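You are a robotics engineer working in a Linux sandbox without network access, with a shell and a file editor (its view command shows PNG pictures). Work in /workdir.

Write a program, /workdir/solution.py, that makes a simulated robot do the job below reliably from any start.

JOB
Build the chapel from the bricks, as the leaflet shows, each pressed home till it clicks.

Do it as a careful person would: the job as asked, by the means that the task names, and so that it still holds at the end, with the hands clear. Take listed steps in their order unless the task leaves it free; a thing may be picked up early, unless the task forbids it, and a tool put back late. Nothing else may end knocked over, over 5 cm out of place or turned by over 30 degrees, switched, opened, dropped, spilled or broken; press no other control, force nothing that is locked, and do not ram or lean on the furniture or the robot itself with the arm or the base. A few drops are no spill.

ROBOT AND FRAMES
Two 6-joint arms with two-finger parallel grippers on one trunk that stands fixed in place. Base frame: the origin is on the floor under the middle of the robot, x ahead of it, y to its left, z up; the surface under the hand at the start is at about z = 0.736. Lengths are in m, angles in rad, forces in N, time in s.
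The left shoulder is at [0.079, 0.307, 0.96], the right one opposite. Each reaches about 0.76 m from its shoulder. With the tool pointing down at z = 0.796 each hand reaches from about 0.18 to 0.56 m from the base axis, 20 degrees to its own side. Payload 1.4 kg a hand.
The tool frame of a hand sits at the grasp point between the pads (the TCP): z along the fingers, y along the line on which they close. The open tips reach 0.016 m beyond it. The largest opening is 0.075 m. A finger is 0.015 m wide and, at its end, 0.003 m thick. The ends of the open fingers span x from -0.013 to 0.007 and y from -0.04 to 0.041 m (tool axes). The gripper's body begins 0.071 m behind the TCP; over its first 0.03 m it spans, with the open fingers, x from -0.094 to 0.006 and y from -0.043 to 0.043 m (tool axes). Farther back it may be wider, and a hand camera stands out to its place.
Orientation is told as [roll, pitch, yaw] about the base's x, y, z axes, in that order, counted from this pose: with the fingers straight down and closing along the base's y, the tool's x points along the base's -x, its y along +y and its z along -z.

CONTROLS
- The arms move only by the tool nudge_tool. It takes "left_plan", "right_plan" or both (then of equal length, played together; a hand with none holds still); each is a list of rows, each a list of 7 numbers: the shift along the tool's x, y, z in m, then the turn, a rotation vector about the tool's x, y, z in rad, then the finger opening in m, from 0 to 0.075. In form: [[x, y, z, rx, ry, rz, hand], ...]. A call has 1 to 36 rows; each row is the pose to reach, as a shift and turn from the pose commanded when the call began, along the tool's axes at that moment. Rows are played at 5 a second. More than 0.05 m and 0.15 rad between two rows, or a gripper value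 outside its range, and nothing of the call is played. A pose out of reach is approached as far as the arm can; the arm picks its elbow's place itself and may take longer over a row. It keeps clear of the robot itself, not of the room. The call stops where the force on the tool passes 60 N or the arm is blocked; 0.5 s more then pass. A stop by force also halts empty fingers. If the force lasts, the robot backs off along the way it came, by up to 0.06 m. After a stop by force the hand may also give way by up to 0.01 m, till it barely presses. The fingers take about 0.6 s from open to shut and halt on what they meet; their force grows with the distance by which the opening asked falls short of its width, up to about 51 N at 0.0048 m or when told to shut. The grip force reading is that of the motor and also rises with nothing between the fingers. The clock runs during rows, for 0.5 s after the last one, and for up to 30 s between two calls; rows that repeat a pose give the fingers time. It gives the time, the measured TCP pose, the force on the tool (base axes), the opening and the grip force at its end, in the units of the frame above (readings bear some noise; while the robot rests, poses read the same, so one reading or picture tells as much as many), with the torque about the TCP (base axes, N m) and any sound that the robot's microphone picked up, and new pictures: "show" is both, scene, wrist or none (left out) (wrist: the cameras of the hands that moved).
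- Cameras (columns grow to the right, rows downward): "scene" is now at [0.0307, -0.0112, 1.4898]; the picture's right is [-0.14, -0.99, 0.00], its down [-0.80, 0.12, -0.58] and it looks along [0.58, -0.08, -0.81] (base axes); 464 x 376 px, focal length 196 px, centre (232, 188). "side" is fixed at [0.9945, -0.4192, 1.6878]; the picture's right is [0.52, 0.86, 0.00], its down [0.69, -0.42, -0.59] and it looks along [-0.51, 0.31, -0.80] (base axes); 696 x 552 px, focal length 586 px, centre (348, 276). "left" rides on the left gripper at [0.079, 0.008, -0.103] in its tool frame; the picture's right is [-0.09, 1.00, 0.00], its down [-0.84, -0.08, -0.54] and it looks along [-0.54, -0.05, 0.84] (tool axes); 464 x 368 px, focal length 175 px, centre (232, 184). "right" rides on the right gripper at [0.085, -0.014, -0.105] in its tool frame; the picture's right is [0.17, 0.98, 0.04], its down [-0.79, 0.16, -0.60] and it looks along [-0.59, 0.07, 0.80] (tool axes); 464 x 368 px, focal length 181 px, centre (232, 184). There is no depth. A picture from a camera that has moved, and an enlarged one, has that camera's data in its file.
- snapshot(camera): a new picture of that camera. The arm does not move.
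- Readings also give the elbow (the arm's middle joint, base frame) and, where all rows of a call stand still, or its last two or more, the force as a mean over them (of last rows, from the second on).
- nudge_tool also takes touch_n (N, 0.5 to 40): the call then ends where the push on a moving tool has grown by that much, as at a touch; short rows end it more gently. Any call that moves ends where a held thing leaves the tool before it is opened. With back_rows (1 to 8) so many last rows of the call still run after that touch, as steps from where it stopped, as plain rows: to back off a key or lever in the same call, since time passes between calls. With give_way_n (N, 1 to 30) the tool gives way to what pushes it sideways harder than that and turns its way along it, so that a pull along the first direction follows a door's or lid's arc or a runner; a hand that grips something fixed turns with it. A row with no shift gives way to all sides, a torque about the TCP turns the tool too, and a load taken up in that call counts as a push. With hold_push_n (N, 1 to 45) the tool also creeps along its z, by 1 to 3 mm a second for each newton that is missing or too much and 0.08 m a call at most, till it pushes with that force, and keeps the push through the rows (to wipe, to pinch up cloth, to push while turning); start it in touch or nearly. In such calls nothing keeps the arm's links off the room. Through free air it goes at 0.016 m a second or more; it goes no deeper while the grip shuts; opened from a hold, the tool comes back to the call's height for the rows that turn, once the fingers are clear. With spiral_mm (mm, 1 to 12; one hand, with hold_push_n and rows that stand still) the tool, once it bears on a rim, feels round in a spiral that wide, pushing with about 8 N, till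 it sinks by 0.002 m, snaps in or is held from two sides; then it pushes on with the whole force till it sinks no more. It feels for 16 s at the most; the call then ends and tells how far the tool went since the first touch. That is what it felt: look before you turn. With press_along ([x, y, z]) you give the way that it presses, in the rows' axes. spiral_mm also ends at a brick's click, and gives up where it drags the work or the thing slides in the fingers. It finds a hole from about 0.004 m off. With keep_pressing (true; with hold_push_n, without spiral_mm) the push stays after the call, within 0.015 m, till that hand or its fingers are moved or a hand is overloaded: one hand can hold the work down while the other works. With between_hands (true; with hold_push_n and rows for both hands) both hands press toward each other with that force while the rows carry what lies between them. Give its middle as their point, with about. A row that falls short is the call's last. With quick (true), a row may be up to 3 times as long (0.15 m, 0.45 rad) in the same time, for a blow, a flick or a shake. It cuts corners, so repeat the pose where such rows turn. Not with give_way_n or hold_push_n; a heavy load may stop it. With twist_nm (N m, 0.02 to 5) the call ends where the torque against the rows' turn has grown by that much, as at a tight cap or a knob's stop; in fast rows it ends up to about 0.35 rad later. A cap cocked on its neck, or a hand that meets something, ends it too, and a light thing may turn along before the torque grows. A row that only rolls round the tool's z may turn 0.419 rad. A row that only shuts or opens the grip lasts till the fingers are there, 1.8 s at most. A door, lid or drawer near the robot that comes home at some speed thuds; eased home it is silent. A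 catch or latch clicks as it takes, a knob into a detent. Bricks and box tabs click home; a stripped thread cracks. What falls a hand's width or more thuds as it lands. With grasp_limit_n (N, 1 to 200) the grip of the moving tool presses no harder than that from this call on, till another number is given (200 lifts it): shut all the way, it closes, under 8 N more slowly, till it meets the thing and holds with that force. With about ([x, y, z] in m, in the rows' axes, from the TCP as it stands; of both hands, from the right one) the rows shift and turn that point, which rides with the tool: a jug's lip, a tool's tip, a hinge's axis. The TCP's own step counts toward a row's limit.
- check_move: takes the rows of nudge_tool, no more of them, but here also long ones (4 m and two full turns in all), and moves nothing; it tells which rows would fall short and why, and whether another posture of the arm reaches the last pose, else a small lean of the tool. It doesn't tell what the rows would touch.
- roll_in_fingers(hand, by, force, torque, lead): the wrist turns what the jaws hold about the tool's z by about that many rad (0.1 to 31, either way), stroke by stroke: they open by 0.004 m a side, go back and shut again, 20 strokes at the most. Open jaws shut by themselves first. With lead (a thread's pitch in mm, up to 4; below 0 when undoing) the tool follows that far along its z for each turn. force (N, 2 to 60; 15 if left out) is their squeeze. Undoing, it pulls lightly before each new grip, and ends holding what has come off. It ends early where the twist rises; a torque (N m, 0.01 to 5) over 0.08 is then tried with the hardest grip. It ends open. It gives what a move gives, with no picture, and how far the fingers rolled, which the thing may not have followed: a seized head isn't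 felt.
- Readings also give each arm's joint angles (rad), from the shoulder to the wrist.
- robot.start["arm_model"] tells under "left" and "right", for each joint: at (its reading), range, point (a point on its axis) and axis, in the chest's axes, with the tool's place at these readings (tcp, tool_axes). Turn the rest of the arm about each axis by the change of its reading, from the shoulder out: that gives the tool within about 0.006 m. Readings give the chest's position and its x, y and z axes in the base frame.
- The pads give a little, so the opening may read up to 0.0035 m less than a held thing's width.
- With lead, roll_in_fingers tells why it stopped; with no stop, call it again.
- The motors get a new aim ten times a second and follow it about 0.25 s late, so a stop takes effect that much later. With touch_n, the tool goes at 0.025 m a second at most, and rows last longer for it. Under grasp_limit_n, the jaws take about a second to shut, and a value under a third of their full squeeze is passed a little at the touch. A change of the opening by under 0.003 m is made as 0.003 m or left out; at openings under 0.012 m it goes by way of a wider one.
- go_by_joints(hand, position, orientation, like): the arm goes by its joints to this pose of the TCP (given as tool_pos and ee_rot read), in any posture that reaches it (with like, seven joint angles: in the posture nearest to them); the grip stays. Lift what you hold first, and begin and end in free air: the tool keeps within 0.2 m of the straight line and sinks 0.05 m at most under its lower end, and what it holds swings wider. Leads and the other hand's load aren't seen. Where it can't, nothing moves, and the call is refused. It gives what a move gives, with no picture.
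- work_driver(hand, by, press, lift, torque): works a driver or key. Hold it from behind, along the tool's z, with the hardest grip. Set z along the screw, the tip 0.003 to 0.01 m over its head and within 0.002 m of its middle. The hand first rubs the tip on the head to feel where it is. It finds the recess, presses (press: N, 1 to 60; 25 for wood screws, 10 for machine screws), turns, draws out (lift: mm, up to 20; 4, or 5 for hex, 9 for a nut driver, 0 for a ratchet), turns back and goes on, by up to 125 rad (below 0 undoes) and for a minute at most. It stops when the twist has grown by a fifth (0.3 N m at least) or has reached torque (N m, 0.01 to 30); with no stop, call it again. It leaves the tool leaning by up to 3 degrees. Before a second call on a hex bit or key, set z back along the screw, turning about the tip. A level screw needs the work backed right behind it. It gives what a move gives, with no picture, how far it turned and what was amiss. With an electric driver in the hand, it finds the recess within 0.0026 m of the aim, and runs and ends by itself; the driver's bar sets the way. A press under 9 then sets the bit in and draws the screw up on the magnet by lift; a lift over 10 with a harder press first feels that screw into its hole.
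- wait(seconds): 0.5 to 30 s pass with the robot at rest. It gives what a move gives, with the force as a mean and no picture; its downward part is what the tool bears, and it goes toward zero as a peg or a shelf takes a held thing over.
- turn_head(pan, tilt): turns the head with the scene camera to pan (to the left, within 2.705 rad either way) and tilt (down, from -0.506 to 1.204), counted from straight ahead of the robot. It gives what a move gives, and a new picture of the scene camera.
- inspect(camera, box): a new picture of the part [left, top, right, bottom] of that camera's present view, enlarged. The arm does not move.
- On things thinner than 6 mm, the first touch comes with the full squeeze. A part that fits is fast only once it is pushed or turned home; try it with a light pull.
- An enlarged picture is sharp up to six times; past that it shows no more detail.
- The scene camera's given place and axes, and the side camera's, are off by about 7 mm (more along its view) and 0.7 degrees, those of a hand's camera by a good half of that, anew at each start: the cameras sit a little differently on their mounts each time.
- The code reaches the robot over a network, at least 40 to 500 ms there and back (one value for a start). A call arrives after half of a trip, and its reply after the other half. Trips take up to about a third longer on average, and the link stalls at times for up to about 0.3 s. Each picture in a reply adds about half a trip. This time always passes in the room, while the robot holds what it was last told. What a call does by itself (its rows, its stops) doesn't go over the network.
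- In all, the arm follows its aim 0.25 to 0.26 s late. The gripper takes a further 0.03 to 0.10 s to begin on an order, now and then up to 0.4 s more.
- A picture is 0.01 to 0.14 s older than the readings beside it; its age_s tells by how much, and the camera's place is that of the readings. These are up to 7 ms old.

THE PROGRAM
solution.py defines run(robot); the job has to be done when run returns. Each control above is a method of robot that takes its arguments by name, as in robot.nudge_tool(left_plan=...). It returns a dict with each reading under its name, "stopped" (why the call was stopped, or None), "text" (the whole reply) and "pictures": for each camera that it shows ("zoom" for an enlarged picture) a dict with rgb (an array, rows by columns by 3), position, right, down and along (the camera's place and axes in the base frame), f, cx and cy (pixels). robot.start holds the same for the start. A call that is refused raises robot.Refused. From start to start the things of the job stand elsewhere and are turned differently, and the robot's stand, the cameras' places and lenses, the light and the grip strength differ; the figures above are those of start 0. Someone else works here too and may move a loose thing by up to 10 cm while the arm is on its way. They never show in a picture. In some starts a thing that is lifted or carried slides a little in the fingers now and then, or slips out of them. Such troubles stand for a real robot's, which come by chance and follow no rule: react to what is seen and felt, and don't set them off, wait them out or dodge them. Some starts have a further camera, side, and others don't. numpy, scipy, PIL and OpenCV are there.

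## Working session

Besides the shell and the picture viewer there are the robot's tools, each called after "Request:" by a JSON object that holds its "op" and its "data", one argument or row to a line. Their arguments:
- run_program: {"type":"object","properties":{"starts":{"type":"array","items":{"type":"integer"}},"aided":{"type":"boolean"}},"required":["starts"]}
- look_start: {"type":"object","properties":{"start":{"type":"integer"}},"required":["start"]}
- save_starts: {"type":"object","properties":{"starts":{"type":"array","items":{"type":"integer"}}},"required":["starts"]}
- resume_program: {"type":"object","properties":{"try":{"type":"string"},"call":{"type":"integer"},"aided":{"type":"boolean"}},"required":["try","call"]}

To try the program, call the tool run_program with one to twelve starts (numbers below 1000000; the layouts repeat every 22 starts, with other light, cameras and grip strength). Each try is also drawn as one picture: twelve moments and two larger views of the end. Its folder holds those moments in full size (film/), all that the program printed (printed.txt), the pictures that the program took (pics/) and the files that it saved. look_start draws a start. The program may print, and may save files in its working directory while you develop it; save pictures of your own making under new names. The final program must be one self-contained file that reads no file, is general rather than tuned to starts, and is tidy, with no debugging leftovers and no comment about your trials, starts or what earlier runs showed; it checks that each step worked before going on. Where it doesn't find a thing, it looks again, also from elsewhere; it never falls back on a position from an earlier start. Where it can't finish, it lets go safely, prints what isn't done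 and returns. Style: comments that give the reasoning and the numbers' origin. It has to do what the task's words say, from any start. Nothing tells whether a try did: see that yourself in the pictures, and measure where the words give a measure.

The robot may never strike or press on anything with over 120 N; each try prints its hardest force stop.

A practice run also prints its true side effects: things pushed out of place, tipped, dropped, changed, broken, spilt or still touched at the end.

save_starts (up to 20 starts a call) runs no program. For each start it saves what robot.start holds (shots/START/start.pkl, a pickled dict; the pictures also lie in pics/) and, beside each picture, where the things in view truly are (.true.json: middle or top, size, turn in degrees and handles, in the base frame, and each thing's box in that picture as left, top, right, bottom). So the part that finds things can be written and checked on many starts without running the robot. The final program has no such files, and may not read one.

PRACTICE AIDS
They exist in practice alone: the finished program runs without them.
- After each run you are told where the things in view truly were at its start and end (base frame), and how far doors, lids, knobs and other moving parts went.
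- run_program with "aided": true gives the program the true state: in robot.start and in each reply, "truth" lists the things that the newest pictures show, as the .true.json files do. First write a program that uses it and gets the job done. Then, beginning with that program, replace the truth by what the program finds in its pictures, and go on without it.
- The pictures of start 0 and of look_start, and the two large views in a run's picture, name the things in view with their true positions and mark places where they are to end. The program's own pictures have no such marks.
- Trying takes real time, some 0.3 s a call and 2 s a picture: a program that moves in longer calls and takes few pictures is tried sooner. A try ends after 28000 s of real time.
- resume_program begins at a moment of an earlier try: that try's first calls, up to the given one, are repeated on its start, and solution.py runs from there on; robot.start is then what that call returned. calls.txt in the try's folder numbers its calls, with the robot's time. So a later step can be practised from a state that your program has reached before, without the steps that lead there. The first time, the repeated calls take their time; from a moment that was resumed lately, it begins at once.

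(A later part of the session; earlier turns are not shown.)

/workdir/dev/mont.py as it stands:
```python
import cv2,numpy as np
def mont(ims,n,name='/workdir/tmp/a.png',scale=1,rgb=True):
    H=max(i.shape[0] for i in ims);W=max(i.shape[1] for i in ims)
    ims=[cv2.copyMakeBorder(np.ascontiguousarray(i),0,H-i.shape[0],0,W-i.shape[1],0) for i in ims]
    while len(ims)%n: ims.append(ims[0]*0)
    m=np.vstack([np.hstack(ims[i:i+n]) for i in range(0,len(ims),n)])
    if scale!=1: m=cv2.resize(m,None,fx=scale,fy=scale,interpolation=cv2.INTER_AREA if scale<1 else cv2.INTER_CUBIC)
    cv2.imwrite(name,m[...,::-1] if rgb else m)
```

```bash
cd /workdir; cat src/b_view.py; cat src/c_survey.py
```

```text
# ---------------------------------------------------------------- fitting shapes to pictures

def visible_edges(parts, eye, step, blinds=()):
    """The edge samples of parts, a list of (shape, pose), that the eye can see.

    blinds are further (solid, pose, margin) that only hide things. Column 8 numbers the part.
    """
    blocks = []
    for index, (shape, frame) in enumerate(parts):
        rows = shape.outline(apply(inverse(frame), eye), step)
        rows[:, :3] = apply(frame, rows[:, :3])
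        rows[:, 3:6] = rows[:, 3:6] @ frame[:3, :3].T
        blocks.append(np.column_stack([rows, np.full(len(rows), index)]))
    rows = np.vstack(blocks)
    for index, (shape, frame) in enumerate(parts if len(parts) > 1 else ()):
        local, local_eye = apply(inverse(frame), rows[:, :3]), apply(inverse(frame), eye)
        hidden = shape.hides(local_eye, local) | shape.studs_hide(local_eye, local)
        rows = rows[~hidden | (rows[:, 8] == index)]
    for solid, frame, margin in blinds:
        back = inverse(frame)
        rows = rows[~solid.hides(apply(back, eye), apply(back, rows[:, :3]), margin)]
    return rows


class View:
    """A picture with its pinhole camera. Poses that its methods take are in the camera's frame."""

    DIRECTIONS = 16

    def __init__(self, picture):
        self.rgb = picture['rgb']
        self.f = picture['f']
        self.centre = np.array([picture['cx'], picture['cy']]) - 0.5   # pixel centres at whole numbers
        axes = np.column_stack([picture['right'], picture['down'], picture['along']])
        self.frame = pose(picture['position'], Rotation.from_matrix(axes).as_matrix())
        self.size = np.array(self.rgb.shape[1::-1])
        self._slopes = {}

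    def project(self, points):
        return self.f * points[..., :2] / np.maximum(points[..., 2:], 1e-3) + self.centre

    def ray(self, pixel):
        plane = (np.asarray(pixel) - self.centre) / self.f
        return np.concatenate([plane, np.ones_like(plane[..., :1])], axis=-1)

    def inside(self, pixels, border=2):
        return ((pixels >= border) & (pixels < self.size - 1 - border)).all(axis=-1)

    def slopes(self, blur):
        """Gradients of the log picture, so that dark bricks' edges count like bright ones'."""
        if blur not in self._slopes:
            smooth = cv2.GaussianBlur(np.log(self.rgb.astype(np.float32) + 30), (0, 0), blur)
            scale = (blur + 0.5) * 2.5 / 8   # a step of 1 then reads as about 1
            self._slopes[blur] = (cv2.Sobel(smooth, -1, 1, 0, scale=scale), cv2.Sobel(smooth, -1, 0, 1, scale=scale))
        return self._slopes[blur]

    def lay(self, rows, frame):
        """Where edge samples fall in the picture: points, pixels and the edges' unit normals."""
        points = apply(frame, rows[:, :3])
        pixels = self.project(points)
        tangent = self.project(points + 1e-4 * rows[:, 3:6] @ frame[:3, :3].T) - pixels
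        tangent /= np.maximum(norm(tangent), 1e-9)[:, None]
        return points, pixels, np.column_stack([-tangent[:, 1], tangent[:, 0]])

    def across(self, pixels, normals, signs, offsets, blur):
        """The contrast across each edge sample at the given offsets along its normal."""
        where = (pixels[:, None] + offsets[:, None] * normals[:, None]).astype(np.float32)
        gx, gy = (cv2.remap(g, where[..., 0], where[..., 1], cv2.INTER_LINEAR) for g in self.slopes(blur))
        nx, ny = normals[:, 0, None, None], normals[:, 1, None, None]
        square, oblique = gx * nx + gy * ny, gy * nx - gx * ny
        contrast = np.where(signs[:, None] == 0, np.sqrt((square ** 2).mean(axis=2)), signs[:, None] * square.mean(axis=2))
        return np.maximum(contrast - 0.7 * np.sqrt((oblique ** 2).mean(axis=2)), 0)

    def evidence(self, rows, frame, slack=0.0004):
        """For each sample in the picture, from 0 to 1, how clearly an edge runs within slack of it."""
        points, pixels, normals = self.lay(rows, frame)
        reach = max(0.8, slack * self.f / np.median(points[:, 2]))
        signed, either = (saturate(self.across(pixels, normals, signs, np.linspace(-reach, reach, 5), 0.8).max(axis=1))
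                          for signs in (rows[:, 6], 0 * rows[:, 6]))
        # In glare a brick's top outshines its studs, so the wrong sign counts too, for less.
        return np.maximum(signed, 0.7 * either), self.inside(pixels)

    def quality(self, rows, frame):
        if len(rows) < 10:
            return 0.0
        seen, inside = self.evidence(rows, frame)
        return float(np.average(seen, weights=rows[:, 7] * inside + 1e-9)) if inside.sum() >= 10 else 0.0

    def refine(self, rows, frame, spread, reaches=(0.002, 0.0014, 0.001, 0.0007, 0.0005, 0.0005), prior=None):
        """Moves the pose till the edge samples lie on the picture's edges (robust least squares).

        spread is how far the pose may be from prior: shifts along and turns about its own axes.
        reaches is how far from each sample an edge is sought, round by round.
        """
        prior = frame if prior is None else prior
        stiffness = np.diag(1 / np.square(spread))
        for reach in reaches:
            points, pixels, normals = self.lay(rows, frame)
            keep = self.inside(pixels)
            if keep.sum() < 10:
                break
            points, pixels, normals, used = points[keep], pixels[keep], normals[keep], rows[keep]
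            span = max(1.5, reach * self.f / np.median(points[:, 2]))
            offsets = np.linspace(-span, span, 17)
            contrast = self.across(pixels, normals, used[:, 6], offsets, 0.8 if span < 5 else 1.4)
            peak = (contrast[:, 1:-1] >= contrast[:, :-2]) & (contrast[:, 1:-1] >= contrast[:, 2:])
            merit = peak * np.sqrt(contrast[:, 1:-1]) * np.exp(-0.5 * (offsets[1:-1] / span) ** 2)
            best = merit.argmax(axis=1) + 1
            left, top, right = (contrast[np.arange(len(best)), best + k] for k in (-1, 0, 1))
            between = np.clip(0.5 * (left - right) / np.minimum(left - 2 * top + right, -1e-6), -0.5, 0.5)
            miss = offsets[best] + between * (offsets[1] - offsets[0])
            weight = used[:, 7] * saturate(top) * (merit.max(axis=1) > 0)
            # how a sample moves along its normal, in pixels, when its point moves
            pull = np.column_stack([normals, -(normals * points[:, :2]).sum(axis=1) / points[:, 2]])
            pull = (pull * (self.f / points[:, 2:])) @ frame[:3, :3]
            jacobian = np.column_stack([pull, np.cross(used[:, :3], pull)])
            away = inverse(prior) @ frame
            away = np.concatenate([away[:3, 3], turn_of(away)])
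            step = np.zeros(6)
            for width in (1.0, 0.5, 0.35):
                robust = weight / (1 + ((miss - jacobian @ step) / (width * span)) ** 2) ** 2
                robust = robust / EDGE_NOISE ** 2
                step = np.linalg.solve(jacobian.T @ (jacobian * robust[:, None]) + stiffness,
                                       jacobian.T @ (robust * miss) - stiffness @ away)
            frame = frame @ pose(step[:3], step[3:])
        return frame

    def edge_maps(self, shrink):
        """For the search: per direction, how clearly an edge runs at each pixel of a shrunk picture."""
        key = ('maps', shrink)
        if key not in self._slopes:
            size = tuple(int(n) for n in self.size // shrink)
            crop = self.rgb[:size[1] * shrink, :size[0] * shrink]
            small = np.log(cv2.resize(crop.astype(np.float32), size, interpolation=cv2.INTER_AREA) + 30)
            small = cv2.GaussianBlur(small, (0, 0), 0.6)
            gx, gy = cv2.Sobel(small, -1, 1, 0, scale=0.34), cv2.Sobel(small, -1, 0, 1, scale=0.34)
            xx, xy, yy, x, y = (g.mean(axis=2) for g in (gx * gx, gx * gy, gy * gy, gx, gy))
            maps = np.zeros((2, self.DIRECTIONS, size[1], size[0]), np.uint8)
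            for k in range(self.DIRECTIONS):
                c, s = (float(f(2 * np.pi * k / self.DIRECTIONS)) for f in (np.cos, np.sin))
                square = np.maximum(c * c * xx + 2 * c * s * xy + s * s * yy, 0)
                oblique = 0.7 * np.sqrt(np.maximum(xx + yy - square, 0))
                maps[0, k] = 255 * saturate(np.maximum(np.sqrt(square) - oblique, 0))
                maps[1, k] = 255 * saturate(np.maximum(c * x + s * y - oblique, 0))
            self._slopes[key] = maps.reshape(-1, size[1], size[0])
        return self._slopes[key]

    def slide(self, rows, frame, radius, shrink):
        """The samples' mean evidence for every shift of up to radius shrunk pixels in the picture."""
        maps = self.edge_maps(shrink)
        _, pixels, normals = self.lay(rows, frame)
        normals = normals * np.where(rows[:, 6] < 0, -1, 1)[:, None]
        layers = np.round(np.arctan2(normals[:, 1], normals[:, 0]) * self.DIRECTIONS / (2 * np.pi)).astype(int)
        layers = layers % self.DIRECTIONS + self.DIRECTIONS * (rows[:, 6] != 0)
        corner = np.round((pixels + 0.5) / shrink - 0.5).astype(int) - radius
        width = 2 * radius + 1
        total = np.zeros((width, width), np.int32)
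        height_of, width_of = maps.shape[1:]
        for layer, (u, v) in zip(layers.tolist(), corner.tolist()):
            if 0 <= u <= width_of - width and 0 <= v <= height_of - width:
                total += maps[layer, v:v + width, u:u + width]
            elif -width < u < width_of and -width < v < height_of:
                patch = maps[layer, max(v, 0):v + width, max(u, 0):u + width]
                total[max(-v, 0):max(-v, 0) + patch.shape[0], max(-u, 0):max(-u, 0) + patch.shape[1]] += patch
        return total / (255.0 * len(rows))


EDGE_NOISE = 1.5   # pixels; more than one sample's scatter, since neighbours err together


def saturate(contrast):
    """0 for grain (about 0.03 in the log picture), near 1 for any clear edge."""
    return contrast ** 2 / (contrast ** 2 + 0.07 ** 2)


# ---------------------------------------------------------------- finding pieces on the table

def footprint(shape, frame):
    x, y = shape.half
    return apply(frame, [(-x, -y, 0), (x, -y, 0), (x, y, 0), (-x, y, 0)])[:, :2]


def overlap(one, other):
    return cv2.intersectConvexConvex(np.float32(one * 1000), np.float32(other * 1000))[0] * 1e-6


def on_level(view, camera, pixels, height):
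    """Where the rays through these pixels meet the level plane at height."""
    rays = view.ray(pixels) @ camera[:3, :3].T
    return camera[:3, 3] + rays * ((height - camera[2, 3]) / rays[..., 2:])


def mosaic(tiles):
    """Joins overlapping enlarged pictures of one camera and focal length into one picture."""
    origin = np.max([(t['cx'], t['cy']) for t in tiles], axis=0)
    shifts = [origin - (t['cx'], t['cy']) for t in tiles]
    size = tuple(int(n) for n in np.max(shifts, axis=0) + tiles[0]['rgb'].shape[1::-1] - 1)
    joined = np.zeros((size[1], size[0], 3), np.uint8)
    filled = np.zeros((size[1], size[0]), bool)
    for tile, (u, v) in zip(tiles, shifts):
        move = np.float32([[1, 0, u], [0, 1, v]])
        laid = cv2.warpAffine(tile['rgb'], move, size, borderMode=cv2.BORDER_REPLICATE)
        covered = cv2.warpAffine(np.ones(tile['rgb'].shape[:2], np.uint8), move, size, flags=cv2.INTER_NEAREST) > 0
        shared = covered & filled
        # Each picture has its own exposure; a step at a seam would read as an edge.
        gain = np.median((joined[shared] + 1.0) / (laid[shared] + 1.0), axis=0) if shared.any() else 1
        joined[covered & ~filled] = np.clip(laid[covered & ~filled] * gain, 0, 255)
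        filled |= covered
    return dict(tiles[0], rgb=joined, cx=origin[0], cy=origin[1])


def cropped(picture, low, high):
    low = np.maximum(low, 0).astype(int)
    return dict(picture, rgb=picture['rgb'][low[1]:int(high[1]), low[0]:int(high[0])],
                cx=picture['cx'] - low[0], cy=picture['cy'] - low[1])


def bare_table(rgb, middle):
    """The table top: the smooth region, free of edges, that covers most of the mask middle."""
    smooth = cv2.GaussianBlur(np.log(rgb.astype(np.float32) + 30), (0, 0), 1.2)
    steep = cv2.magnitude(cv2.Sobel(smooth, -1, 1, 0), cv2.Sobel(smooth, -1, 0, 1)).max(axis=2) * 0.53
    tint = smooth - smooth.mean(axis=2, keepdims=True)
    coloured = np.abs(tint - np.median(tint[middle], axis=0)).max(axis=2) > 0.1
    busy = cv2.morphologyEx(np.uint8((steep > 0.11) | coloured), cv2.MORPH_CLOSE, np.ones((5, 5), np.uint8))
    _, labels = cv2.connectedComponents(1 - busy, connectivity=4)
    votes = np.bincount(labels[middle])
    votes[0] = 0
    return labels == votes.argmax()


def edge_headings(view, camera, mask, height):
    """The likeliest headings, modulo a quarter turn, of the straight level edges within mask."""
    gx, gy = view.slopes(1.4)
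    channel = (gx ** 2 + gy ** 2).argmax(axis=2)[..., None]
    gx, gy = (np.take_along_axis(g, channel, 2)[..., 0][mask] for g in (gx, gy))
    pixels = np.argwhere(mask)[:, ::-1].astype(float)
    strength = np.hypot(gx, gy) + 1e-9
    run = (on_level(view, camera, pixels + np.column_stack([-gy, gx]) / strength[:, None], height)
           - on_level(view, camera, pixels, height))
    degrees = np.degrees(np.arctan2(run[:, 1], run[:, 0])).round().astype(int) % 90
    votes = np.bincount(degrees, np.minimum(strength, 0.5) ** 2, 90)
    votes = sum(np.roll(votes, k) * (4 - abs(k)) for k in range(-3, 4))
    headings = []
    for _ in range(3):
        peak = int(votes.argmax())
        headings.append(np.radians(peak))
        votes[np.arange(peak - 7, peak + 8) % 90] = 0
    return headings


def silhouette(view, shape, frame, mask=None, value=1):
    mask = np.zeros(view.rgb.shape[:2], np.uint8) if mask is None else mask
    outline = view.project(apply(frame, np.vstack([shape.corners, shape.studs])))
    return cv2.fillConvexPoly(mask, cv2.convexHull(np.int32(outline.round())), value)


def grown(mask, by):
    return (cv2.dilate if by > 0 else cv2.erode)(np.uint8(mask), np.ones((2 * abs(by) + 1,) * 2, np.uint8)) > 0


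def colour_of(view, shape, frame):
    """Brightness, red over green and blue over green of a fitted shape, as logs against the table's."""
    mask = silhouette(view, shape, frame)
    millimetre = max(1, round(0.001 * view.f / frame[2, 3]))
    inner, around = grown(mask, -millimetre), grown(mask, 20 * millimetre) & ~grown(mask, 8 * millimetre)
    if inner.sum() < 10 or around.sum() < 10:
        return np.zeros(3)
    colours, ground = np.log(view.rgb[inner] + 12.0), np.log(view.rgb[around] + 12.0)
    grey = np.ptp(ground, axis=1) < 0.3
    ground = ground[grey] if grey.sum() > 10 else ground
    # Glare bleaches a brick's top, so its colour is read from its darker part.
    order = np.argsort(colours.mean(axis=1))
    red, green, blue = colours[order[len(order) // 10:len(order) // 2]].mean(axis=0) - np.median(ground, axis=0)
    return np.array([(red + green + blue) / 3, red - green, blue - green])


# What colour_of gives for each plastic, and how much that varies with light and camera.
COLOURS = {
    'green': ((-0.95, -1.1, -0.85), (0.3, 0.25, 0.25)),
    'red': ((-1.2, 1.65, 0.1), (0.3, 0.3, 0.45)),
    'purple': ((-1.25, 0.52, 0.98), (0.3, 0.15, 0.18)),
    'blue': ((-1.35, -0.55, 0.98), (0.3, 0.2, 0.18)),
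    'light blue': ((-0.4, -0.4, 0.22), (0.3, 0.1, 0.1)),
    'yellow': ((-0.9, 0.5, -1.12), (0.3, 0.13, 0.25)),
    'brown': ((-1.6, 0.48, -0.21), (0.3, 0.15, 0.15)),
    'grey': ((-0.75, 0.01, 0.01), (0.25, 0.06, 0.06)),
    'white': ((0.1, 0.04, -0.05), (0.25, 0.06, 0.06)),
    'beige': ((0.3, 0.07, -0.25), (0.3, 0.08, 0.13)),
}


def colour_miss(colour, name):
    """By how many spreads a colour misses a plastic's; glare may add white light, at a price."""
    (level, red, blue), spread = COLOURS[name]
    glare = np.array([0, 0.02, 0.05, 0.1, 0.2, 0.4, 0.8, 1.4])
    plain = np.array([red, 0, blue]) + level - (red + blue) / 3
    seen = np.log(np.exp(2.2 * plain) + glare[:, None]) / 2.2   # light adds up before the camera's gamma
    seen = np.column_stack([seen.mean(axis=1), seen[:, 0] - seen[:, 1], seen[:, 2] - seen[:, 1]])
    return float(np.sqrt((((seen - colour) / spread) ** 2).sum(axis=1) + 9 * np.sqrt(glare)).min())


# The colours in which each shape lies on the table, spare bricks included.
STOCK = {BASE: ('green',), TILE: ('beige',), PLATE: ('red',), SLOPE: ('red',), B12: ('yellow',), B14: ('yellow',),
         B22: ('brown', 'white', 'light blue', 'grey'), B23: ('grey', 'blue', 'purple'), B24: ('white', 'red')}


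class Sighting:
    """A shape found in a picture: its pose in the room, how well it fits and its colour."""

    def __init__(self, view, camera, shape, frame, rows):
        self.shape, self.frame = shape, camera @ frame
        evidence, inside = view.evidence(rows, frame)
        self.quality = np.average(evidence * inside, weights=rows[:, 7])
        if shape is TILE:   # its few edges are easily matched, so its top has to be blank as well
            ghosts = PLATE.outline(inverse(frame)[:3, 3], 0.0015)
            self.quality -= 0.1 + view.evidence(ghosts[ghosts[:, 6] != 0], frame)[0].mean()
        self.colour = colour_of(view, shape, frame)
        oddness = min(colour_miss(self.colour, name) for name in STOCK[shape])
        # Part of a brick fits a smaller shape as well as the whole fits its own, but is worth less.
        self.worth = (self.quality - 0.42) * rows[:, 7].sum() / (1 + min(oddness / 6, 1) ** 2)


def search_patch(view, camera, mask, table):
    """Tries each small shape near the middle of mask, along the headings of the edges there."""
    to_camera, radius = inverse(camera), 26
    middle = on_level(view, camera, np.argwhere(mask).mean(axis=0)[::-1], table + 0.012)
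    headings = edge_headings(view, camera, mask, table + 0.012)
    trials = []
    for shape in SMALL_SHAPES:
        own = []
        for yaw in np.add.outer(headings, np.arange(0, shape.period - 0.1, np.pi / 2)).ravel():
            frame = flat(middle[0], middle[1], table, yaw)
            rows = visible_edges([(shape, np.eye(4))], apply(inverse(frame), camera[:3, 3]), 0.003)
            scores = view.slide(rows, to_camera @ frame, radius, 1)
            shift = np.array(np.unravel_index(scores.argmax(), scores.shape))[::-1] - radius
            frame[:3, 3] = on_level(view, camera, view.project(apply(to_camera, frame[:3, 3])) + shift, table)
            own.append(((scores.max() - 0.22) * len(rows), shape, frame))
        trials += sorted(own, key=lambda trial: -trial[0])[:2 if shape.sloped else 1]
    best = max(trial[0] for trial in trials)
    sightings = []
    for worth, shape, frame in trials:
        if worth > 0.4 * best:
            rows = visible_edges([(shape, np.eye(4))], apply(inverse(frame), camera[:3, 3]), 0.0015)
            seen = view.refine(rows, to_camera @ frame, (0.003, 0.003, 0.004, 0.005, 0.005, 0.1),
                               reaches=(0.0025, 0.0018, 0.0014, 0.0012))
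            sightings.append(Sighting(view, camera, shape, seen, rows))
    return [sighting for sighting in sightings if sighting.quality > 0.62]


def locate(view, parts, frame, radius, spread, turns=(0,), lifts=(0,), blinds=(), keep=3):
    """Finds parts near frame: slides their edges over the picture, then refines the best matches.

    turns and lifts are tried about and along the frame's z. Returns the pose and its quality.
    """
    def edges(at, step):
        back = inverse(at)
        return visible_edges(parts, back[:3, 3], step, [(solid, back @ own, margin) for solid, own, margin in blinds])

    rows = edges(frame, 0.003)
    rows = rows[view.inside(view.lay(rows, frame)[1])]
    if len(rows) < 10:
        return frame, 0.0
    rows = rows[np.random.default_rng(0).permutation(len(rows))[:400]]
    anchor = rows[:, :3].mean(axis=0)
    scale = view.f / apply(frame, anchor)[2]
    shrink = max(1, round(scale * 0.0008))
    reach = max(1, round(radius * scale / shrink))
    peaks = []
    for turn in turns:
        for lift in lifts:
            trial = frame @ pose(anchor + lift * UP, turn * UP) @ pose(-anchor)
            scores = view.slide(rows, trial, reach, shrink)
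            start, normal = apply(trial, anchor), trial[:3, 2]
            for _ in range(keep):
                v, u = np.unravel_index(scores.argmax(), scores.shape)
                ray = view.ray(view.project(start) + shrink * (np.array([u, v]) - reach))
                peaks.append((scores[v, u], shifted(trial, ray * (start @ normal) / (ray @ normal) - start)))
                scores[max(v - 5, 0):v + 6, max(u - 5, 0):u + 6] = 0
    results, tried = [], []
    for _, trial in sorted(peaks, key=lambda peak: -peak[0]):
        place = apply(trial, anchor)
        if len(tried) < keep and all(norm(view.project(place) - view.project(other)) > 0.005 * scale for other in tried):
            tried.append(place)
            rows = edges(trial, 0.002)
            trial = view.refine(rows, trial, spread, reaches=(0.003, 0.0025, 0.002, 0.0015, 0.001))
            results.append((view.quality(rows, trial), trial))
    frame = max(results, key=lambda result: result[0])[1]
    rows = edges(frame, 0.0012)
    frame = view.refine(rows, frame, spread, reaches=(0.0012, 0.0008, 0.0006, 0.0005))
    return frame, view.quality(rows, frame)


class Overview:
    """What a picture from well above shows of the table, at about a pixel to the millimetre."""

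    def __init__(self, picture, camera, table):
        self.picture, self.camera, self.table = picture, camera, table
        self.view = View(picture)
        middle = np.zeros(self.view.rgb.shape[:2], np.uint8)
        corners = [(x, y, table) for x, y in ((0.3, -0.3), (0.6, -0.3), (0.6, 0.3), (0.3, 0.3))]
        cv2.fillConvexPoly(middle, np.int32(self.view.project(apply(inverse(camera), corners))), 1)
        self.bare = bare_table(self.view.rgb, middle > 0)
        top = cv2.fillConvexPoly(np.zeros_like(middle), cv2.convexHull(cv2.findNonZero(np.uint8(self.bare))), 1)
        self.things = top * ~self.bare

    def base_plate(self, parts):
        """The pose of the base plate with what is built on it, or None."""
        red, green, blue = np.moveaxis(self.view.rgb.astype(np.int16), 2, 0)
        greens = grown(grown(self.things * (green > 1.2 * red + 8) * (green > 1.15 * blue + 8), 7), -7)
        count, labels, stats, _ = cv2.connectedComponentsWithStats(np.uint8(greens))
        best = (0.5, None)
        for label in np.argsort(-stats[1:, 4])[:2] + 1:
            mask = labels == label
            if stats[label, 4] < 1500 or self.bare[grown(mask, 25) & ~mask].mean() < 0.15:
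                continue
            ground = on_level(self.view, self.camera, np.argwhere(mask)[:, ::-1], self.table + THIN)
            (x, y), _, angle = cv2.minAreaRect(np.float32(ground[:, :2]))
            view = View(cropped(self.picture, stats[label, :2] - 120, stats[label, :2] + stats[label, 2:4] + 80))
            for yaw in np.radians(angle) + np.arange(2 if len(parts) == 1 else 4) * np.pi / 2:
                seen, quality = locate(view, parts, inverse(self.camera) @ flat(x, y, self.table, yaw), 0.025,
                                       (0.01, 0.01, 0.01, 0.02, 0.02, 0.1), turns=np.radians([-2, 0, 2]), keep=4)
                if quality > best[0]:
                    best = (quality, self.camera @ seen)
        return best[1]

    def loose_pieces(self, known):
        """Sightings of all small shapes but those in known, a list of (shape, pose)."""
        mask = self.things.copy()
        for shape, frame in known:
            silhouette(self.view, shape, inverse(self.camera) @ frame, mask, 0)
        # Bricks have bare table about them; the pictures on the leaflet do not.
        mask = grown(grown(mask, -4), 4) & (cv2.blur(np.float32(self.bare), (81, 81)) > 0.15)
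        count, labels, stats, _ = cv2.connectedComponentsWithStats(np.uint8(mask))
        trials = []
        for label in range(1, count):
            if stats[label, 4] < 200:
                continue
            pixels = np.argwhere(labels == label)[:, ::-1]
            # A blob too big for one brick may be several that touch: search it cell by cell.
            cell = 110 if stats[label, 4] < 4500 and stats[label, 2:4].max() < 110 else 45
            cells = (pixels - pixels.min(axis=0)) // cell @ (1, 1000)
            for key in np.unique(cells):
                part = pixels[cells == key]
                if len(part) >= 200:
                    low = np.maximum(part.min(axis=0) - 70, 0)
                    view = View(cropped(self.picture, low, part.max(axis=0) + 70))
                    patch = np.zeros(view.rgb.shape[:2], np.uint8)
                    patch[part[:, 1] - low[1], part[:, 0] - low[0]] = 1
                    trials += search_patch(view, self.camera, grown(patch, 2), self.table)
        found, taken = [], [footprint(*part) for part in known]
        for sighting in sorted(trials, key=lambda s: -s.worth):
            ground = footprint(sighting.shape, sighting.frame)
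            if all(overlap(ground, other) < 1e-4 for other in taken):
                own = silhouette(self.view, sighting.shape, inverse(self.camera) @ sighting.frame)
                if self.bare[grown(own, 16) & ~grown(own, 6)].mean() > 0.3 and self.bare[own > 0].mean() < 0.5:
                    found.append(sighting)
                    taken.append(ground)
        return found
```

```bash
cd /workdir; cat src/d_arm.py
```

```text
# ---------------------------------------------------------------- the arms

# The links as robot.start["arm_model"] gives them. Both arms are counted here with the right one's signs.
SIDES = {'left': 1, 'right': -1}
SHOULDER, SHOULDER_OUT = np.array([0.06, 0.3, 0.96]), 0.02
UPPER_ARM, FOREARM, WRIST_LINK = 0.264, np.array([-0.06, 0, 0.245]), 0.074
WRIST_TO_TCP = np.array([0.044, 0, 0.1663])
JOINT_LOW = np.array([-2.58, -1.54, 0.035, -1.536, 0.035, -2.06])
JOINT_HIGH = np.array([2.58, 2.06, 3.05, 1.536, 3.107, 2.06])
FINGERS_DOWN = np.diag([-1.0, 1.0, -1.0])
# Leaning the hand by this much puts the grasp point under the wrist, so a press does not bend the wrist.
UPRIGHT = np.arctan2(WRIST_TO_TCP[0], WRIST_TO_TCP[2])
WIDEST = 0.075


def chain(side, joints):
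    """The tool's pose at these joint angles, and each joint's axis as a point and a direction."""
    turn, shoulder, elbow, pitch, sway, roll = joints
    links = (((SHOULDER[0], side * SHOULDER[1], SHOULDER[2]), (0, 0, 1), turn),
             ((SHOULDER_OUT, 0, 0), (0, 1, 0), shoulder),
             ((0, 0, UPPER_ARM), (0, 1, 0), elbow),
             (FOREARM, (0, 1, 0), pitch - np.pi),
             ((0, 0, -WRIST_LINK), (-1, 0, 0), sway - np.pi / 2),
             ((0, 0, 0), (0, 0, -1), roll))
    frame, axes = np.eye(4), []
    for place, axis, angle in links:
        frame = frame @ pose(place, np.multiply(axis, angle))
        axes.append((frame[:3, 3], frame[:3, :3] @ axis))
    return frame @ pose(turn=FINGERS_DOWN) @ pose(WRIST_TO_TCP), axes


def solve(side, tool):
    """The joint angles for a tool pose, and how much farther the arm could stretch (below 0: too far)."""
    wrist = apply(tool, -WRIST_TO_TCP) - SHOULDER * (1, side, 1)
    turn = np.arctan2(wrist[1], wrist[0])
    hand = flat(0, 0, 0, -turn)[:3, :3] @ tool[:3, :3] @ FINGERS_DOWN
    pitch = np.arctan2(hand[0, 2], hand[2, 2])
    out = np.hypot(wrist[0], wrist[1]) - SHOULDER_OUT + WRIST_LINK * np.sin(pitch)
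    up = wrist[2] + WRIST_LINK * np.cos(pitch)
    fore = norm(FOREARM)
    bend = np.arccos(np.clip((out ** 2 + up ** 2 - UPPER_ARM ** 2 - fore ** 2) / (2 * UPPER_ARM * fore), -1, 1))
    shoulder = np.arctan2(out, up) - np.arctan2(fore * np.sin(bend), UPPER_ARM + fore * np.cos(bend))
    elbow = bend - np.arctan2(FOREARM[0], FOREARM[2])
    joints = (turn, shoulder, elbow, pitch - shoulder - elbow + np.pi,
              np.pi / 2 + np.arcsin(np.clip(hand[1, 2], -1, 1)), -np.arctan2(hand[1, 0], hand[1, 1]))
    return np.array(joints), UPPER_ARM + fore - np.hypot(out, up)


def jacobian(axes, point):
    """How a point that rides with the tool shifts and turns, per joint."""
    return np.array([np.concatenate([np.cross(axis, point - at), axis]) for at, axis in axes]).T


# A finger's outline as the hand's camera shows it, in tool axes with y counted from the pad: from the
# root of the slanted far edge round the tip to the root of the straight near edge.
FINGER_OUTLINE = np.array([(-35.8, 0, -30), (-16.6, 0, 1.6), (-1.6, 0, 17.6), (5.5, 1.7, 16), (6, 2.8, 14.5),
                           (5.9, 7.6, -12.2), (6, 12.8, -25)]) / 1000
FINGER_BODY = np.array([(0, 0, 16), (6, 0, 16), (6, 3, 16), (0, 3, 16), (-16.6, 0, 1.6), (-54, 0, -60),
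                        (6, 0, -60), (6, 27, -60), (-54, 27, -60)]) / 1000
FINGERS = {side: Solid(FINGER_BODY * (1, side, 1)) for side in (-1, 1)}
TIP = np.array([0.003, 0, 0.016])   # midway between the fingers' very ends


def finger_edges(opening):
    """Edge samples of both fingers' outlines; the fingers are darker than anything behind them."""
    rows = []
    for side in (-1, 1):
        corners = (FINGER_OUTLINE + (0, opening / 2, 0)) * (1, side, 1)
        for a, b in zip(corners, corners[1:]):
            count = max(3, int(norm(b - a) / 0.001))
            rows += [(*(a + (b - a) * (k + 0.5) / count), *(b - a) / norm(b - a), -side, 1) for k in range(count)]
    return np.array(rows)


class Arm:
    """One arm: where its tool truly is, what its camera sees, and moves that allow for the joints' friction."""

    # Friction keeps each joint this far (rad) behind its aim; refined from the readings as the arm works.
    USUAL_LAG = np.array([0.007, 0.025, 0.021, 0.018, 0.015, 0.016])
    # A joint has to run at least this far for its lag to be the same every time.
    RUN_UP = np.array([0.012, 0.025, 0.025, 0.025, 0.025, 0.025])

    STIFFNESS = np.array([80.0, 80.0, 80.0, 10.0, 10.0, 10.0])   # N m per rad

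    def __init__(self, robot, name):
        self.robot, self.name, self.side = robot, name, SIDES[name]
        self.error = np.zeros(9)   # the six joints' zero errors and the shoulder's shift
        self.sightings = []
        self.lags = {way: self.USUAL_LAG.copy() for way in (-1, 1)}
        self.way = np.ones(6)
        self.aim = None            # the joint angles last commanded; None after a call that ended early
        self.opening = WIDEST
        self.note(robot.start)
        self.lens = robot.start['pictures'][name]
        self.mount = inverse(chain(self.side, self.joints)[0]) @ View(self.lens).frame

    def note(self, reply):
        self.reply = reply
        turn = Rotation.from_euler('xyz', reply[self.name + '_ee_rot']).as_matrix() @ FINGERS_DOWN
        self.joints = solve(self.side, pose(reply[self.name + '_tool_pos'], turn))[0]
        self.width = reply[self.name + '_width']
        return reply

    def tool_at(self, joints):
        return shifted(chain(self.side, joints + self.error[:6])[0], self.error[6:])

    @property
    def tool(self):
        return self.tool_at(self.joints)

    @property
    def camera(self):
        return self.tool @ self.mount

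    def joints_for(self, tool):
        return solve(self.side, shifted(tool, -self.error[6:]))[0] - self.error[:6]

    def reaches(self, tool, spare=0.004):
        """Whether the pose is in reach, with room in every joint for the lag and the run-up."""
        joints, slack = solve(self.side, shifted(tool, -self.error[6:]))
        joints = joints - self.error[:6]
        return slack > spare and joints[2] > 0.38 and (joints > JOINT_LOW + 0.08).all() and (joints < JOINT_HIGH - 0.08).all()

    # ------------------------------------------------------------ seeing

    def look(self, point, reach):
        """An enlarged picture that shows at least reach on every side of a point in the room."""
        lens, point = self.lens, apply(inverse(self.camera), point)
        size = np.array(lens['rgb'].shape[1::-1], float)
        depth = max(point[2], 0.03)
        half = size / 2 * np.clip(reach / depth * lens['f'] / (size[1] / 2), 1 / 5.5, 1)
        middle = np.clip(lens['f'] * point[:2] / depth + (lens['cx'], lens['cy']), half, size - half)
        box = np.concatenate([middle - half, middle + half]).tolist()
        return View(self.robot.inspect(camera=self.name, box=box)['pictures']['zoom'])

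    def blinds(self, opening=None):
        """The fingers as things that hide others, in the camera's frame."""
        half = (self.width if opening is None else opening) / 2
        return [(FINGERS[side], inverse(self.mount) @ pose((0, side * half, 0)), 0.001) for side in (-1, 1)]

    def find_own_fingers(self):
        """Fits the open fingers' outline, which tells how the camera truly sits on its bracket."""
        view, rows = self.look(self.tool[:3, 3], 0.046), finger_edges(self.width)
        told, tries = inverse(self.mount), []
        for lift in (-0.006, 0, 0.006):
            frame = shifted(told, lift * told[:3, 3] / norm(told[:3, 3]))
            scores = view.slide(rows, frame, 30, 2)
            shift = np.array(np.unravel_index(scores.argmax(), scores.shape))[::-1] - 30
            frame = shifted(frame, np.append(shift * 2 * frame[2, 3] / view.f, 0))
            frame = view.refine(rows, frame, [0.004] * 3 + [0.007] * 3, prior=told)
            tries.append((view.quality(rows, frame), frame))
        quality, frame = max(tries, key=lambda attempt: attempt[0])
        if quality > 0.75:
            self.mount = inverse(frame)
        return quality > 0.75

    def learn(self, seen, known, doubt):
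        """Refits the arm's errors to one more sighting: a pose in the camera's frame that is known in the room.

        doubt holds the uncertainty of the known pose: three shifts and three turns, in the room's axes.
        """
        self.sightings.append((self.joints, self.mount @ seen, known, np.array(doubt)))
        usual = np.array([0.02, 0.025, 0.025, 0.04, 0.04, 0.05, 0.02, 0.02, 0.015])
        for _ in range(3):
            matrix, vector = np.diag(usual ** -2), -self.error / usual ** 2
            for joints, relative, truth, spread in self.sightings[-60:]:
                tool, axes = chain(self.side, joints + self.error[:6])
                placed = tool @ relative
                miss = np.concatenate([truth[:3, 3] - placed[:3, 3] - self.error[6:], turn_of(truth @ inverse(placed))])
                rates = np.hstack([jacobian(axes, placed[:3, 3]), np.eye(6, 3)])
                weight = spread ** -2 / (1 + (miss / spread / 4) ** 2)
                matrix, vector = matrix + rates.T @ (rates * weight[:, None]), vector + rates.T @ (weight * miss)
            self.error = self.error + np.linalg.solve(matrix, vector)

    # ------------------------------------------------------------ moving

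    def jump(self, joints):
        """Commands an absolute pose, after which the aim is known again."""
        tool = chain(self.side, joints)[0]
        angles = Rotation.from_matrix(tool[:3, :3] @ FINGERS_DOWN).as_euler('xyz')
        self.note(self.robot.go_by_joints(hand=self.name, position=tool[:3, 3].tolist(), orientation=angles.tolist()))
        self.aim = None if self.reply['stopped'] else np.array(joints, float)

    def play(self, path, opening=None, **options):
        """Commands a path of joint angles, one row each or more where a step is too long for a row."""
        if self.aim is None:
            self.jump(self.joints)
        if opening is not None:
            self.opening = float(np.clip(opening, 0, WIDEST))
        steps = [(self.aim, chain(self.side, self.aim)[0])]
        for joints in path:
            start, count = steps[-1][0], 1
            while True:
                between = [start + (joints - start) * (k + 1) / count for k in range(count)]
                frames = [steps[-1][1]] + [chain(self.side, angles)[0] for angles in between]
                moves = [inverse(a) @ b for a, b in zip(frames, frames[1:])]
                excess = max(max(norm(move[:3, 3]) / 0.047, norm(turn_of(move)) / 0.13) for move in moves)
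                if excess <= 1:
                    break
                count = max(count + 1, int(count * excess))
            steps += zip(between, frames[1:])
        while len(steps) > 1:
            rows, back = [], inverse(steps[0][1])
            for _, frame in steps[1:37]:
                turn = turn_of(back @ frame)
                if norm(turn) > 1.6:   # beyond this, rotation vectors differ by more than the turns between them
                    break
                rows.append([*(back @ frame)[:3, 3].tolist(), *turn.tolist(), self.opening])
            steps = steps[len(rows):]
            self.note(self.robot.nudge_tool(**{self.name + '_plan': rows}, **options))
            self.aim = steps[0][0]
            if self.reply['stopped'] or 'out of reach' in self.reply['text']:
                self.aim = None
                break
        return self.reply

    def lag(self, way):
        return way * np.where(way > 0, self.lags[1], self.lags[-1])

    def ease_onto(self, tool, back, opening=None, before=()):
        """Comes to a pose from the offset back, with every joint running steadily one way.

        The joints then trail their aims by the same angles each time, which are added to the aims.
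        That repeats to about half a millimetre, where small corrections in place would stick and jump.
        """
        end = self.joints_for(tool)
        run = end - self.joints_for(shifted(tool, back))
        self.way = np.where(np.abs(run) > 0.003, np.sign(run), self.way)
        start = end - self.way * np.maximum(np.abs(run), self.RUN_UP)
        path = [*before, *[start + self.lag(-self.way)] * 2]
        path += [end + (start - end) * share + self.lag(self.way) for share in (0.8, 0.55, 0.3, 0.1, 0, 0)]
        self.play(path, opening)
        if self.aim is not None:
            trailing = np.clip((self.aim - self.joints) * self.way, -0.01, 0.05)
            for way, lags in self.lags.items():
                lags += 0.5 * (trailing - lags) * (self.way == way)
        return self.reply

    def carry_on(self, shift, turn=(0, 0, 0), rows=3, **options):
        """Continues the last approach by a short shift; each joint keeps the lag that it has."""
        tool = self.tool
        step = self.joints_for(pose(tool[:3, 3] + shift, pose(turn=turn)[:3, :3] @ tool[:3, :3])) - self.joints
        return self.play([self.aim + step * min(1, (k + 1) / rows) for k in range(rows + 1)], **options)

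    def pushing(self, force, point):
        """How far the joints' aims have to lead for the hand to push with force at a point in the room."""
        axes = chain(self.side, self.joints + self.error[:6])[1]
        return jacobian(axes, point - self.error[6:])[:3].T @ force / self.STIFFNESS

    def grip(self, opening, rows=1, **options):
        if self.aim is None:
            self.jump(self.joints)
        return self.play([self.aim] * rows, opening, **options)

    def wait(self, seconds=0.5):
        return self.note(self.robot.wait(seconds=seconds))
```

```bash
cd /workdir; cat dev/expbase.py; cat dev/exp2.py; cat dev/rec.py; cat dev/lib.py
```

```text
def hand_pose(tip,heading,lean=UPRIGHT):
    return pose(tip,(0,0,heading))@pose(turn=(0,-lean,0))@pose(turn=FINGERS_DOWN)@pose(-TIP)
def survey(robot):
    c=robot.turn_head(pan=0,tilt=0.95)['pictures']['scene']; k=c['f']/1000
    tiles=[robot.inspect(camera='scene',box=[232+(u-232)*k,188+(v-188)*k,232+(u+232)*k,188+(v+188)*k])['pictures']['zoom'] for v in (-55,313) for u in (-684,-228,228,684)]
    return mosaic(tiles)
N=[0]
def shot(view,items,tag):
    img=None
    for parts,F,bl in items:
        back=inverse(F); rows=visible_edges(parts,back[:3,3],0.0012,[(s,back@o,m) for s,o,m in bl]); img=draw(view,rows,F,img)
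    N[0]+=1; cv2.imwrite(f'd{N[0]:03d}_{tag}.jpg',img[...,::-1])
def draw(v,rows,frame,img=None,s=2,col=(255,255,0)):
    if img is None: img=cv2.resize(v.rgb,None,fx=s,fy=s,interpolation=cv2.INTER_CUBIC)
    _,px,_=v.lay(rows,frame)
    for u,w in (px+0.5)*s-0.5:
        if 0<=u<img.shape[1]-1 and 0<=w<img.shape[0]-1: img[int(round(w)),int(round(u))]=col
    return img
def best_heading(arm,tip,yaw,period):
    hs=[yaw+k*period for k in range(int(round(2*np.pi/period)))]
    return min(hs,key=lambda h:abs(arm.joints_for(hand_pose(tip,h))[5]))
def route(arm,tool,high):
    now=arm.tool
    up=lambda T:shifted(T,UP*max(0,high-T[2,3]))
    return [arm.joints_for(up(now)),arm.joints_for(up(tool))]
def wide_locate(view,parts,F,radius,bl,tilts=((0,0),)):
    best=(F,0)
    for t in tilts:
        G,q=locate(view,parts,F@pose(turn=(*t,0)),radius,(.02,.02,.02,.1,.1,.1),turns=np.radians([-6,-3,0,3,6]),lifts=(-.01,0,.01),blinds=bl)
        if q>best[1]: best=(G,q)
        if q>0.85: break
    for _ in range(3):
        old=best
        for dx,dy in ((1,0),(-1,0),(0,1),(0,-1)):
            G,q=locate(view,parts,old[0]@pose((dx*PITCH,dy*PITCH,0)),0.002,(.02,.02,.02,.1,.1,.1),blinds=bl,keep=1)
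            if q>best[1]: best=(G,q)
        if best is old: break
    return best
def six(F): return np.r_[F[:3,3]*1000,np.degrees(turn_of(F))].round(1)
def truth_pose(t): return flat(t['centre'][0],t['centre'][1],t['foot_top_z'][0],np.radians(t['yaw']))

class Bench:
    def __init__(s,robot):
        np.set_printoptions(precision=1,suppress=True,linewidth=170)
        s.TR=robot.start['truth']; s.plate=plate=truth_pose(s.TR[0]); s.Z=plate[2,3]
        s.arm=arm=Arm(robot,'right' if plate[1,3]<0 else 'left')
        s.other=o=Arm(robot,'left' if arm.side<0 else 'right'); robot.go_by_joints(hand=o.name,position=[0.12,o.side*0.57,1.0],orientation=[0,0,o.side*1.35])
        s.parts=[(BASE,np.eye(4))]; s.used=[]
        s.calibrate(arm)
    def calibrate(s,arm):
        plate=s.plate
        az=np.arctan2(plate[1,3]-.3*arm.side,plate[0,3]-.06)
        arm.jump(arm.joints_for(hand_pose(plate[:3,3]+UP*.13,az))); arm.wait(1)
        assert arm.find_own_fingers()
        for dh in (0,-arm.side*.7):
            arm.play([arm.joints_for(hand_pose(plate[:3,3]+UP*.11,az+dh))]*3)
            v=arm.look(plate[:3,3],.1); F,q=wide_locate(v,s.parts,inverse(arm.camera)@plate,.045,arm.blinds(),((0,0),(.05,0),(-.05,0),(0,.05),(0,-.05)))
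            arm.learn(F,plate,[.004,.004,.002,.006,.006,.01])
    def pick(s,key,depth=.008):
        arm=s.arm; Z=s.Z
        SH={'two-by-two brick':B22,'two-by-three brick':B23,'two-by-four brick':B24,'one-by-two':B12,'one-by-four':B14,'tile':TILE,'building plate':PLATE,'sloped':SLOPE}
        shape=s.shape=SH[key]
        t=min([t for t in s.TR if key in t['name'] and t not in s.used and t['centre'][1]*arm.side>0.05],key=lambda t:abs(norm(np.array(t['centre'][:2])-[.06,.3*arm.side])-.4)); s.used.append(t)
        P=truth_pose(t); one=s.one=[(shape,np.eye(4))]; s.w=2*shape.half[1]
        h=best_heading(arm,P[:3,3],yaw_of(P),min(shape.period,np.pi)); P=flat(*P[:3,3],h)
        T=hand_pose(P[:3,3]+UP*.05,h)
        arm.play(route(arm,T,Z+.1)+[arm.joints_for(T)]*3,WIDEST)
        v=arm.look(P[:3,3],.05); F,q=wide_locate(v,one,inverse(arm.camera)@P,.02,arm.blinds())
        arm.learn(F,P,[.004,.004,.002,.02,.02,.02]); P=arm.camera@F; P=flat(*P[:3,3],yaw_of(P))
        for k in range(2):
            T=hand_pose(P[:3,3]+UP*(depth+.015*(k==0)),yaw_of(P)); arm.ease_onto(T,UP*.015,s.w+.024)
            v=arm.look(P[:3,3]+UP*.01,.04); F,q=locate(v,one,inverse(arm.camera)@P,.005,(.005,)*3+(.05,)*3,blinds=arm.blinds())
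            P=arm.camera@F; P=flat(*P[:3,3],yaw_of(P))
        arm.grip(0); arm.play([arm.joints_for(shifted(arm.tool,UP*.06))]*2)
        v=arm.look(arm.tool[:3,3],.04); s.H,q=locate(v,one,F,.005,(.005,)*3+(.08,)*3,blinds=arm.blinds(s.w)); print('held',t['name'],round(q,2),six(arm.mount@s.H@pose(turn=FINGERS_DOWN)))
    def aim_slot(s,slot):
        hh=best_heading(s.arm,(s.plate@slot)[:3,3],yaw_of(s.plate),np.pi)
        s.slot=slot@flat(0,0,0,np.pi) if abs(wrap(hh-yaw_of(s.plate)))>1 else slot
        T=s.want(pose(UP*.02)); s.arm.ease_onto(T,UP*.01,before=route(s.arm,T,s.Z+.1)); s.see(.007)
    def want(s,off): return s.plate@s.slot@off@inverse(s.arm.mount@s.H)
    def see(s,rad=.005,tag=None):
        arm=s.arm
        v=arm.look(arm.tool[:3,3],.045); s.H,qh=locate(v,s.one,s.H,.003,(.003,)*3+(.05,)*3,blinds=arm.blinds(s.w),keep=1)
        bl=arm.blinds(s.w)+[(s.shape,s.H,.001)]
        F,q=locate(v,s.parts,inverse(arm.camera)@s.plate,rad,(.005,)*3+(.05,)*3,blinds=bl,keep=2); old=s.plate; s.plate=arm.camera@F
        s.rel=inverse(F@s.slot)@s.H; s.q=(qh,q); s.moved=six(inverse(old)@s.plate)
        if tag: shot(v,[(s.one,s.H,arm.blinds(s.w)),(s.parts,F,bl)],tag)
        return np.r_[s.rel[:3,3]*1000,np.degrees(turn_of(s.rel))]
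def go(robot):
    b=Bench(robot); arm=b.arm
    for n,(key,slot) in enumerate((('two-by-two brick',flat(0,0,THIN,0)),('two-by-three brick',flat(.024,.032,THIN,0)),('two-by-four brick',flat(0,-.032,THIN,0)))):
        b.pick(key); b.aim_slot(slot)
        off=([.003,.003],[.0012,-.0008],[-.0008,.0008])[n]
        for k in range(2): T=b.want(pose((*off,.0065))); arm.ease_onto(T,UP*.01); e0=b.see()
        r=arm.carry_on(-UP*.005,rows=3); print('touch',b.see(),r[arm.name+'_wrist_force'])
        if n==0:
            base=arm.aim.copy(); pt=(b.plate@b.slot)[:3,3]
            for fz in (1,7):
                for d in ((1,0),(-1,0),(0,1),(0,-1)):
                    for amp in (2,):
                        lat=b.plate[:3,:3]@(*d,0)
                        dq=arm.joints_for(shifted(arm.tool,lat*.003))-arm.joints
                        r=arm.play([arm.joints+dq+arm.lag(np.sign(dq))*np.minimum(1,np.abs(dq)/.003)*[1,0,1,1,1,0]+arm.lag(np.ones(6))*[0,1,0,0,0,0]+arm.pushing(-UP*fz+lat*fz*.2,pt)]*3)
                        print(fz,d,b.see(),'plate moved',b.moved,r[arm.name+'_wrist_force'],extra(r))
            arm.play([arm.joints_for(shifted(arm.tool,UP*.025))])
            for k in range(2): T=b.want(pose((.001,.001,.0065))); arm.ease_onto(T,UP*.01); e0=b.see()
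            r=arm.carry_on(-UP*.004,rows=3); print('touch',b.see(),r[arm.name+'_wrist_force'])
        t0=r['t']
        r=arm.note(robot.nudge_tool(**{arm.name+'_plan':[[0,0,0,0,0,0,0]]*5},hold_push_n=15,spiral_mm=3,press_along=(arm.tool[:3,:3].T@-UP).tolist())); arm.aim=None
        print('spiral',round(r['t']-t0,1),b.see(.007,'sp'),'plate moved',b.moved,r[arm.name+'_wrist_force'],extra(r))
        r=arm.note(robot.nudge_tool(**{arm.name+'_plan':[[0,0,0,0,0,0,0.04]]*2})); print('open',b.see(),r[arm.name+'_wrist_force'],extra(r)); arm.opening=.04
        arm.jump(arm.joints_for(shifted(arm.tool,UP*.05))); b.parts.append((b.shape,b.slot))
import pickle, numpy as np, time
class Rec:
    """wraps robot, logs every call and reply"""
    def __init__(s,robot):
        s._r=robot; s.start=robot.start; s.Refused=robot.Refused; s.log=[('start',{},robot.start)]
    def __getattr__(s,n):
        f=getattr(s._r,n)
        def g(**k):
            r=f(**k); s.log.append((n,k,r)); return r
        return g
    def save(s,name='log.pkl'): pickle.dump(s.log,open(name,'wb'))
def extra(r):
    keys=('t:','left_','right_','chest','head ','right joints','left joints')
    return ' | '.join(l for l in r['text'].split('\n') if not l.startswith(keys))
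import glob,sys,pickle
sys.path.insert(0,'/workdir/dev')
for _f in sorted(glob.glob('/workdir/src/*.py')): exec(compile(open(_f).read(),_f,'exec'),globals())
from mont import mont
np.set_printoptions(precision=4,suppress=True,linewidth=170)
def draw(v,rows,frame,img=None,s=2,col=(255,255,0)):
    if img is None: img=cv2.resize(v.rgb,None,fx=s,fy=s,interpolation=cv2.INTER_CUBIC)
    _,px,_=v.lay(rows,frame)
    for u,w in (px+0.5)*s-0.5:
        if 0<=u<img.shape[1]-1 and 0<=w<img.shape[0]-1: img[int(round(w)),int(round(u))]=col
    return img
def truth_pose(t): return flat(t['centre'][0],t['centre'][1],t['foot_top_z'][0],np.radians(t['yaw']))
SH={'base plate':BASE,'building tile':TILE,'building plate':PLATE,'sloped':SLOPE,'two-by-two':B22,'two-by-three':B23,'two-by-four':B24,'one-by-two':B12,'one-by-four':B14}
def shape_of(n): return next(v for k,v in SH.items() if k in n)
```

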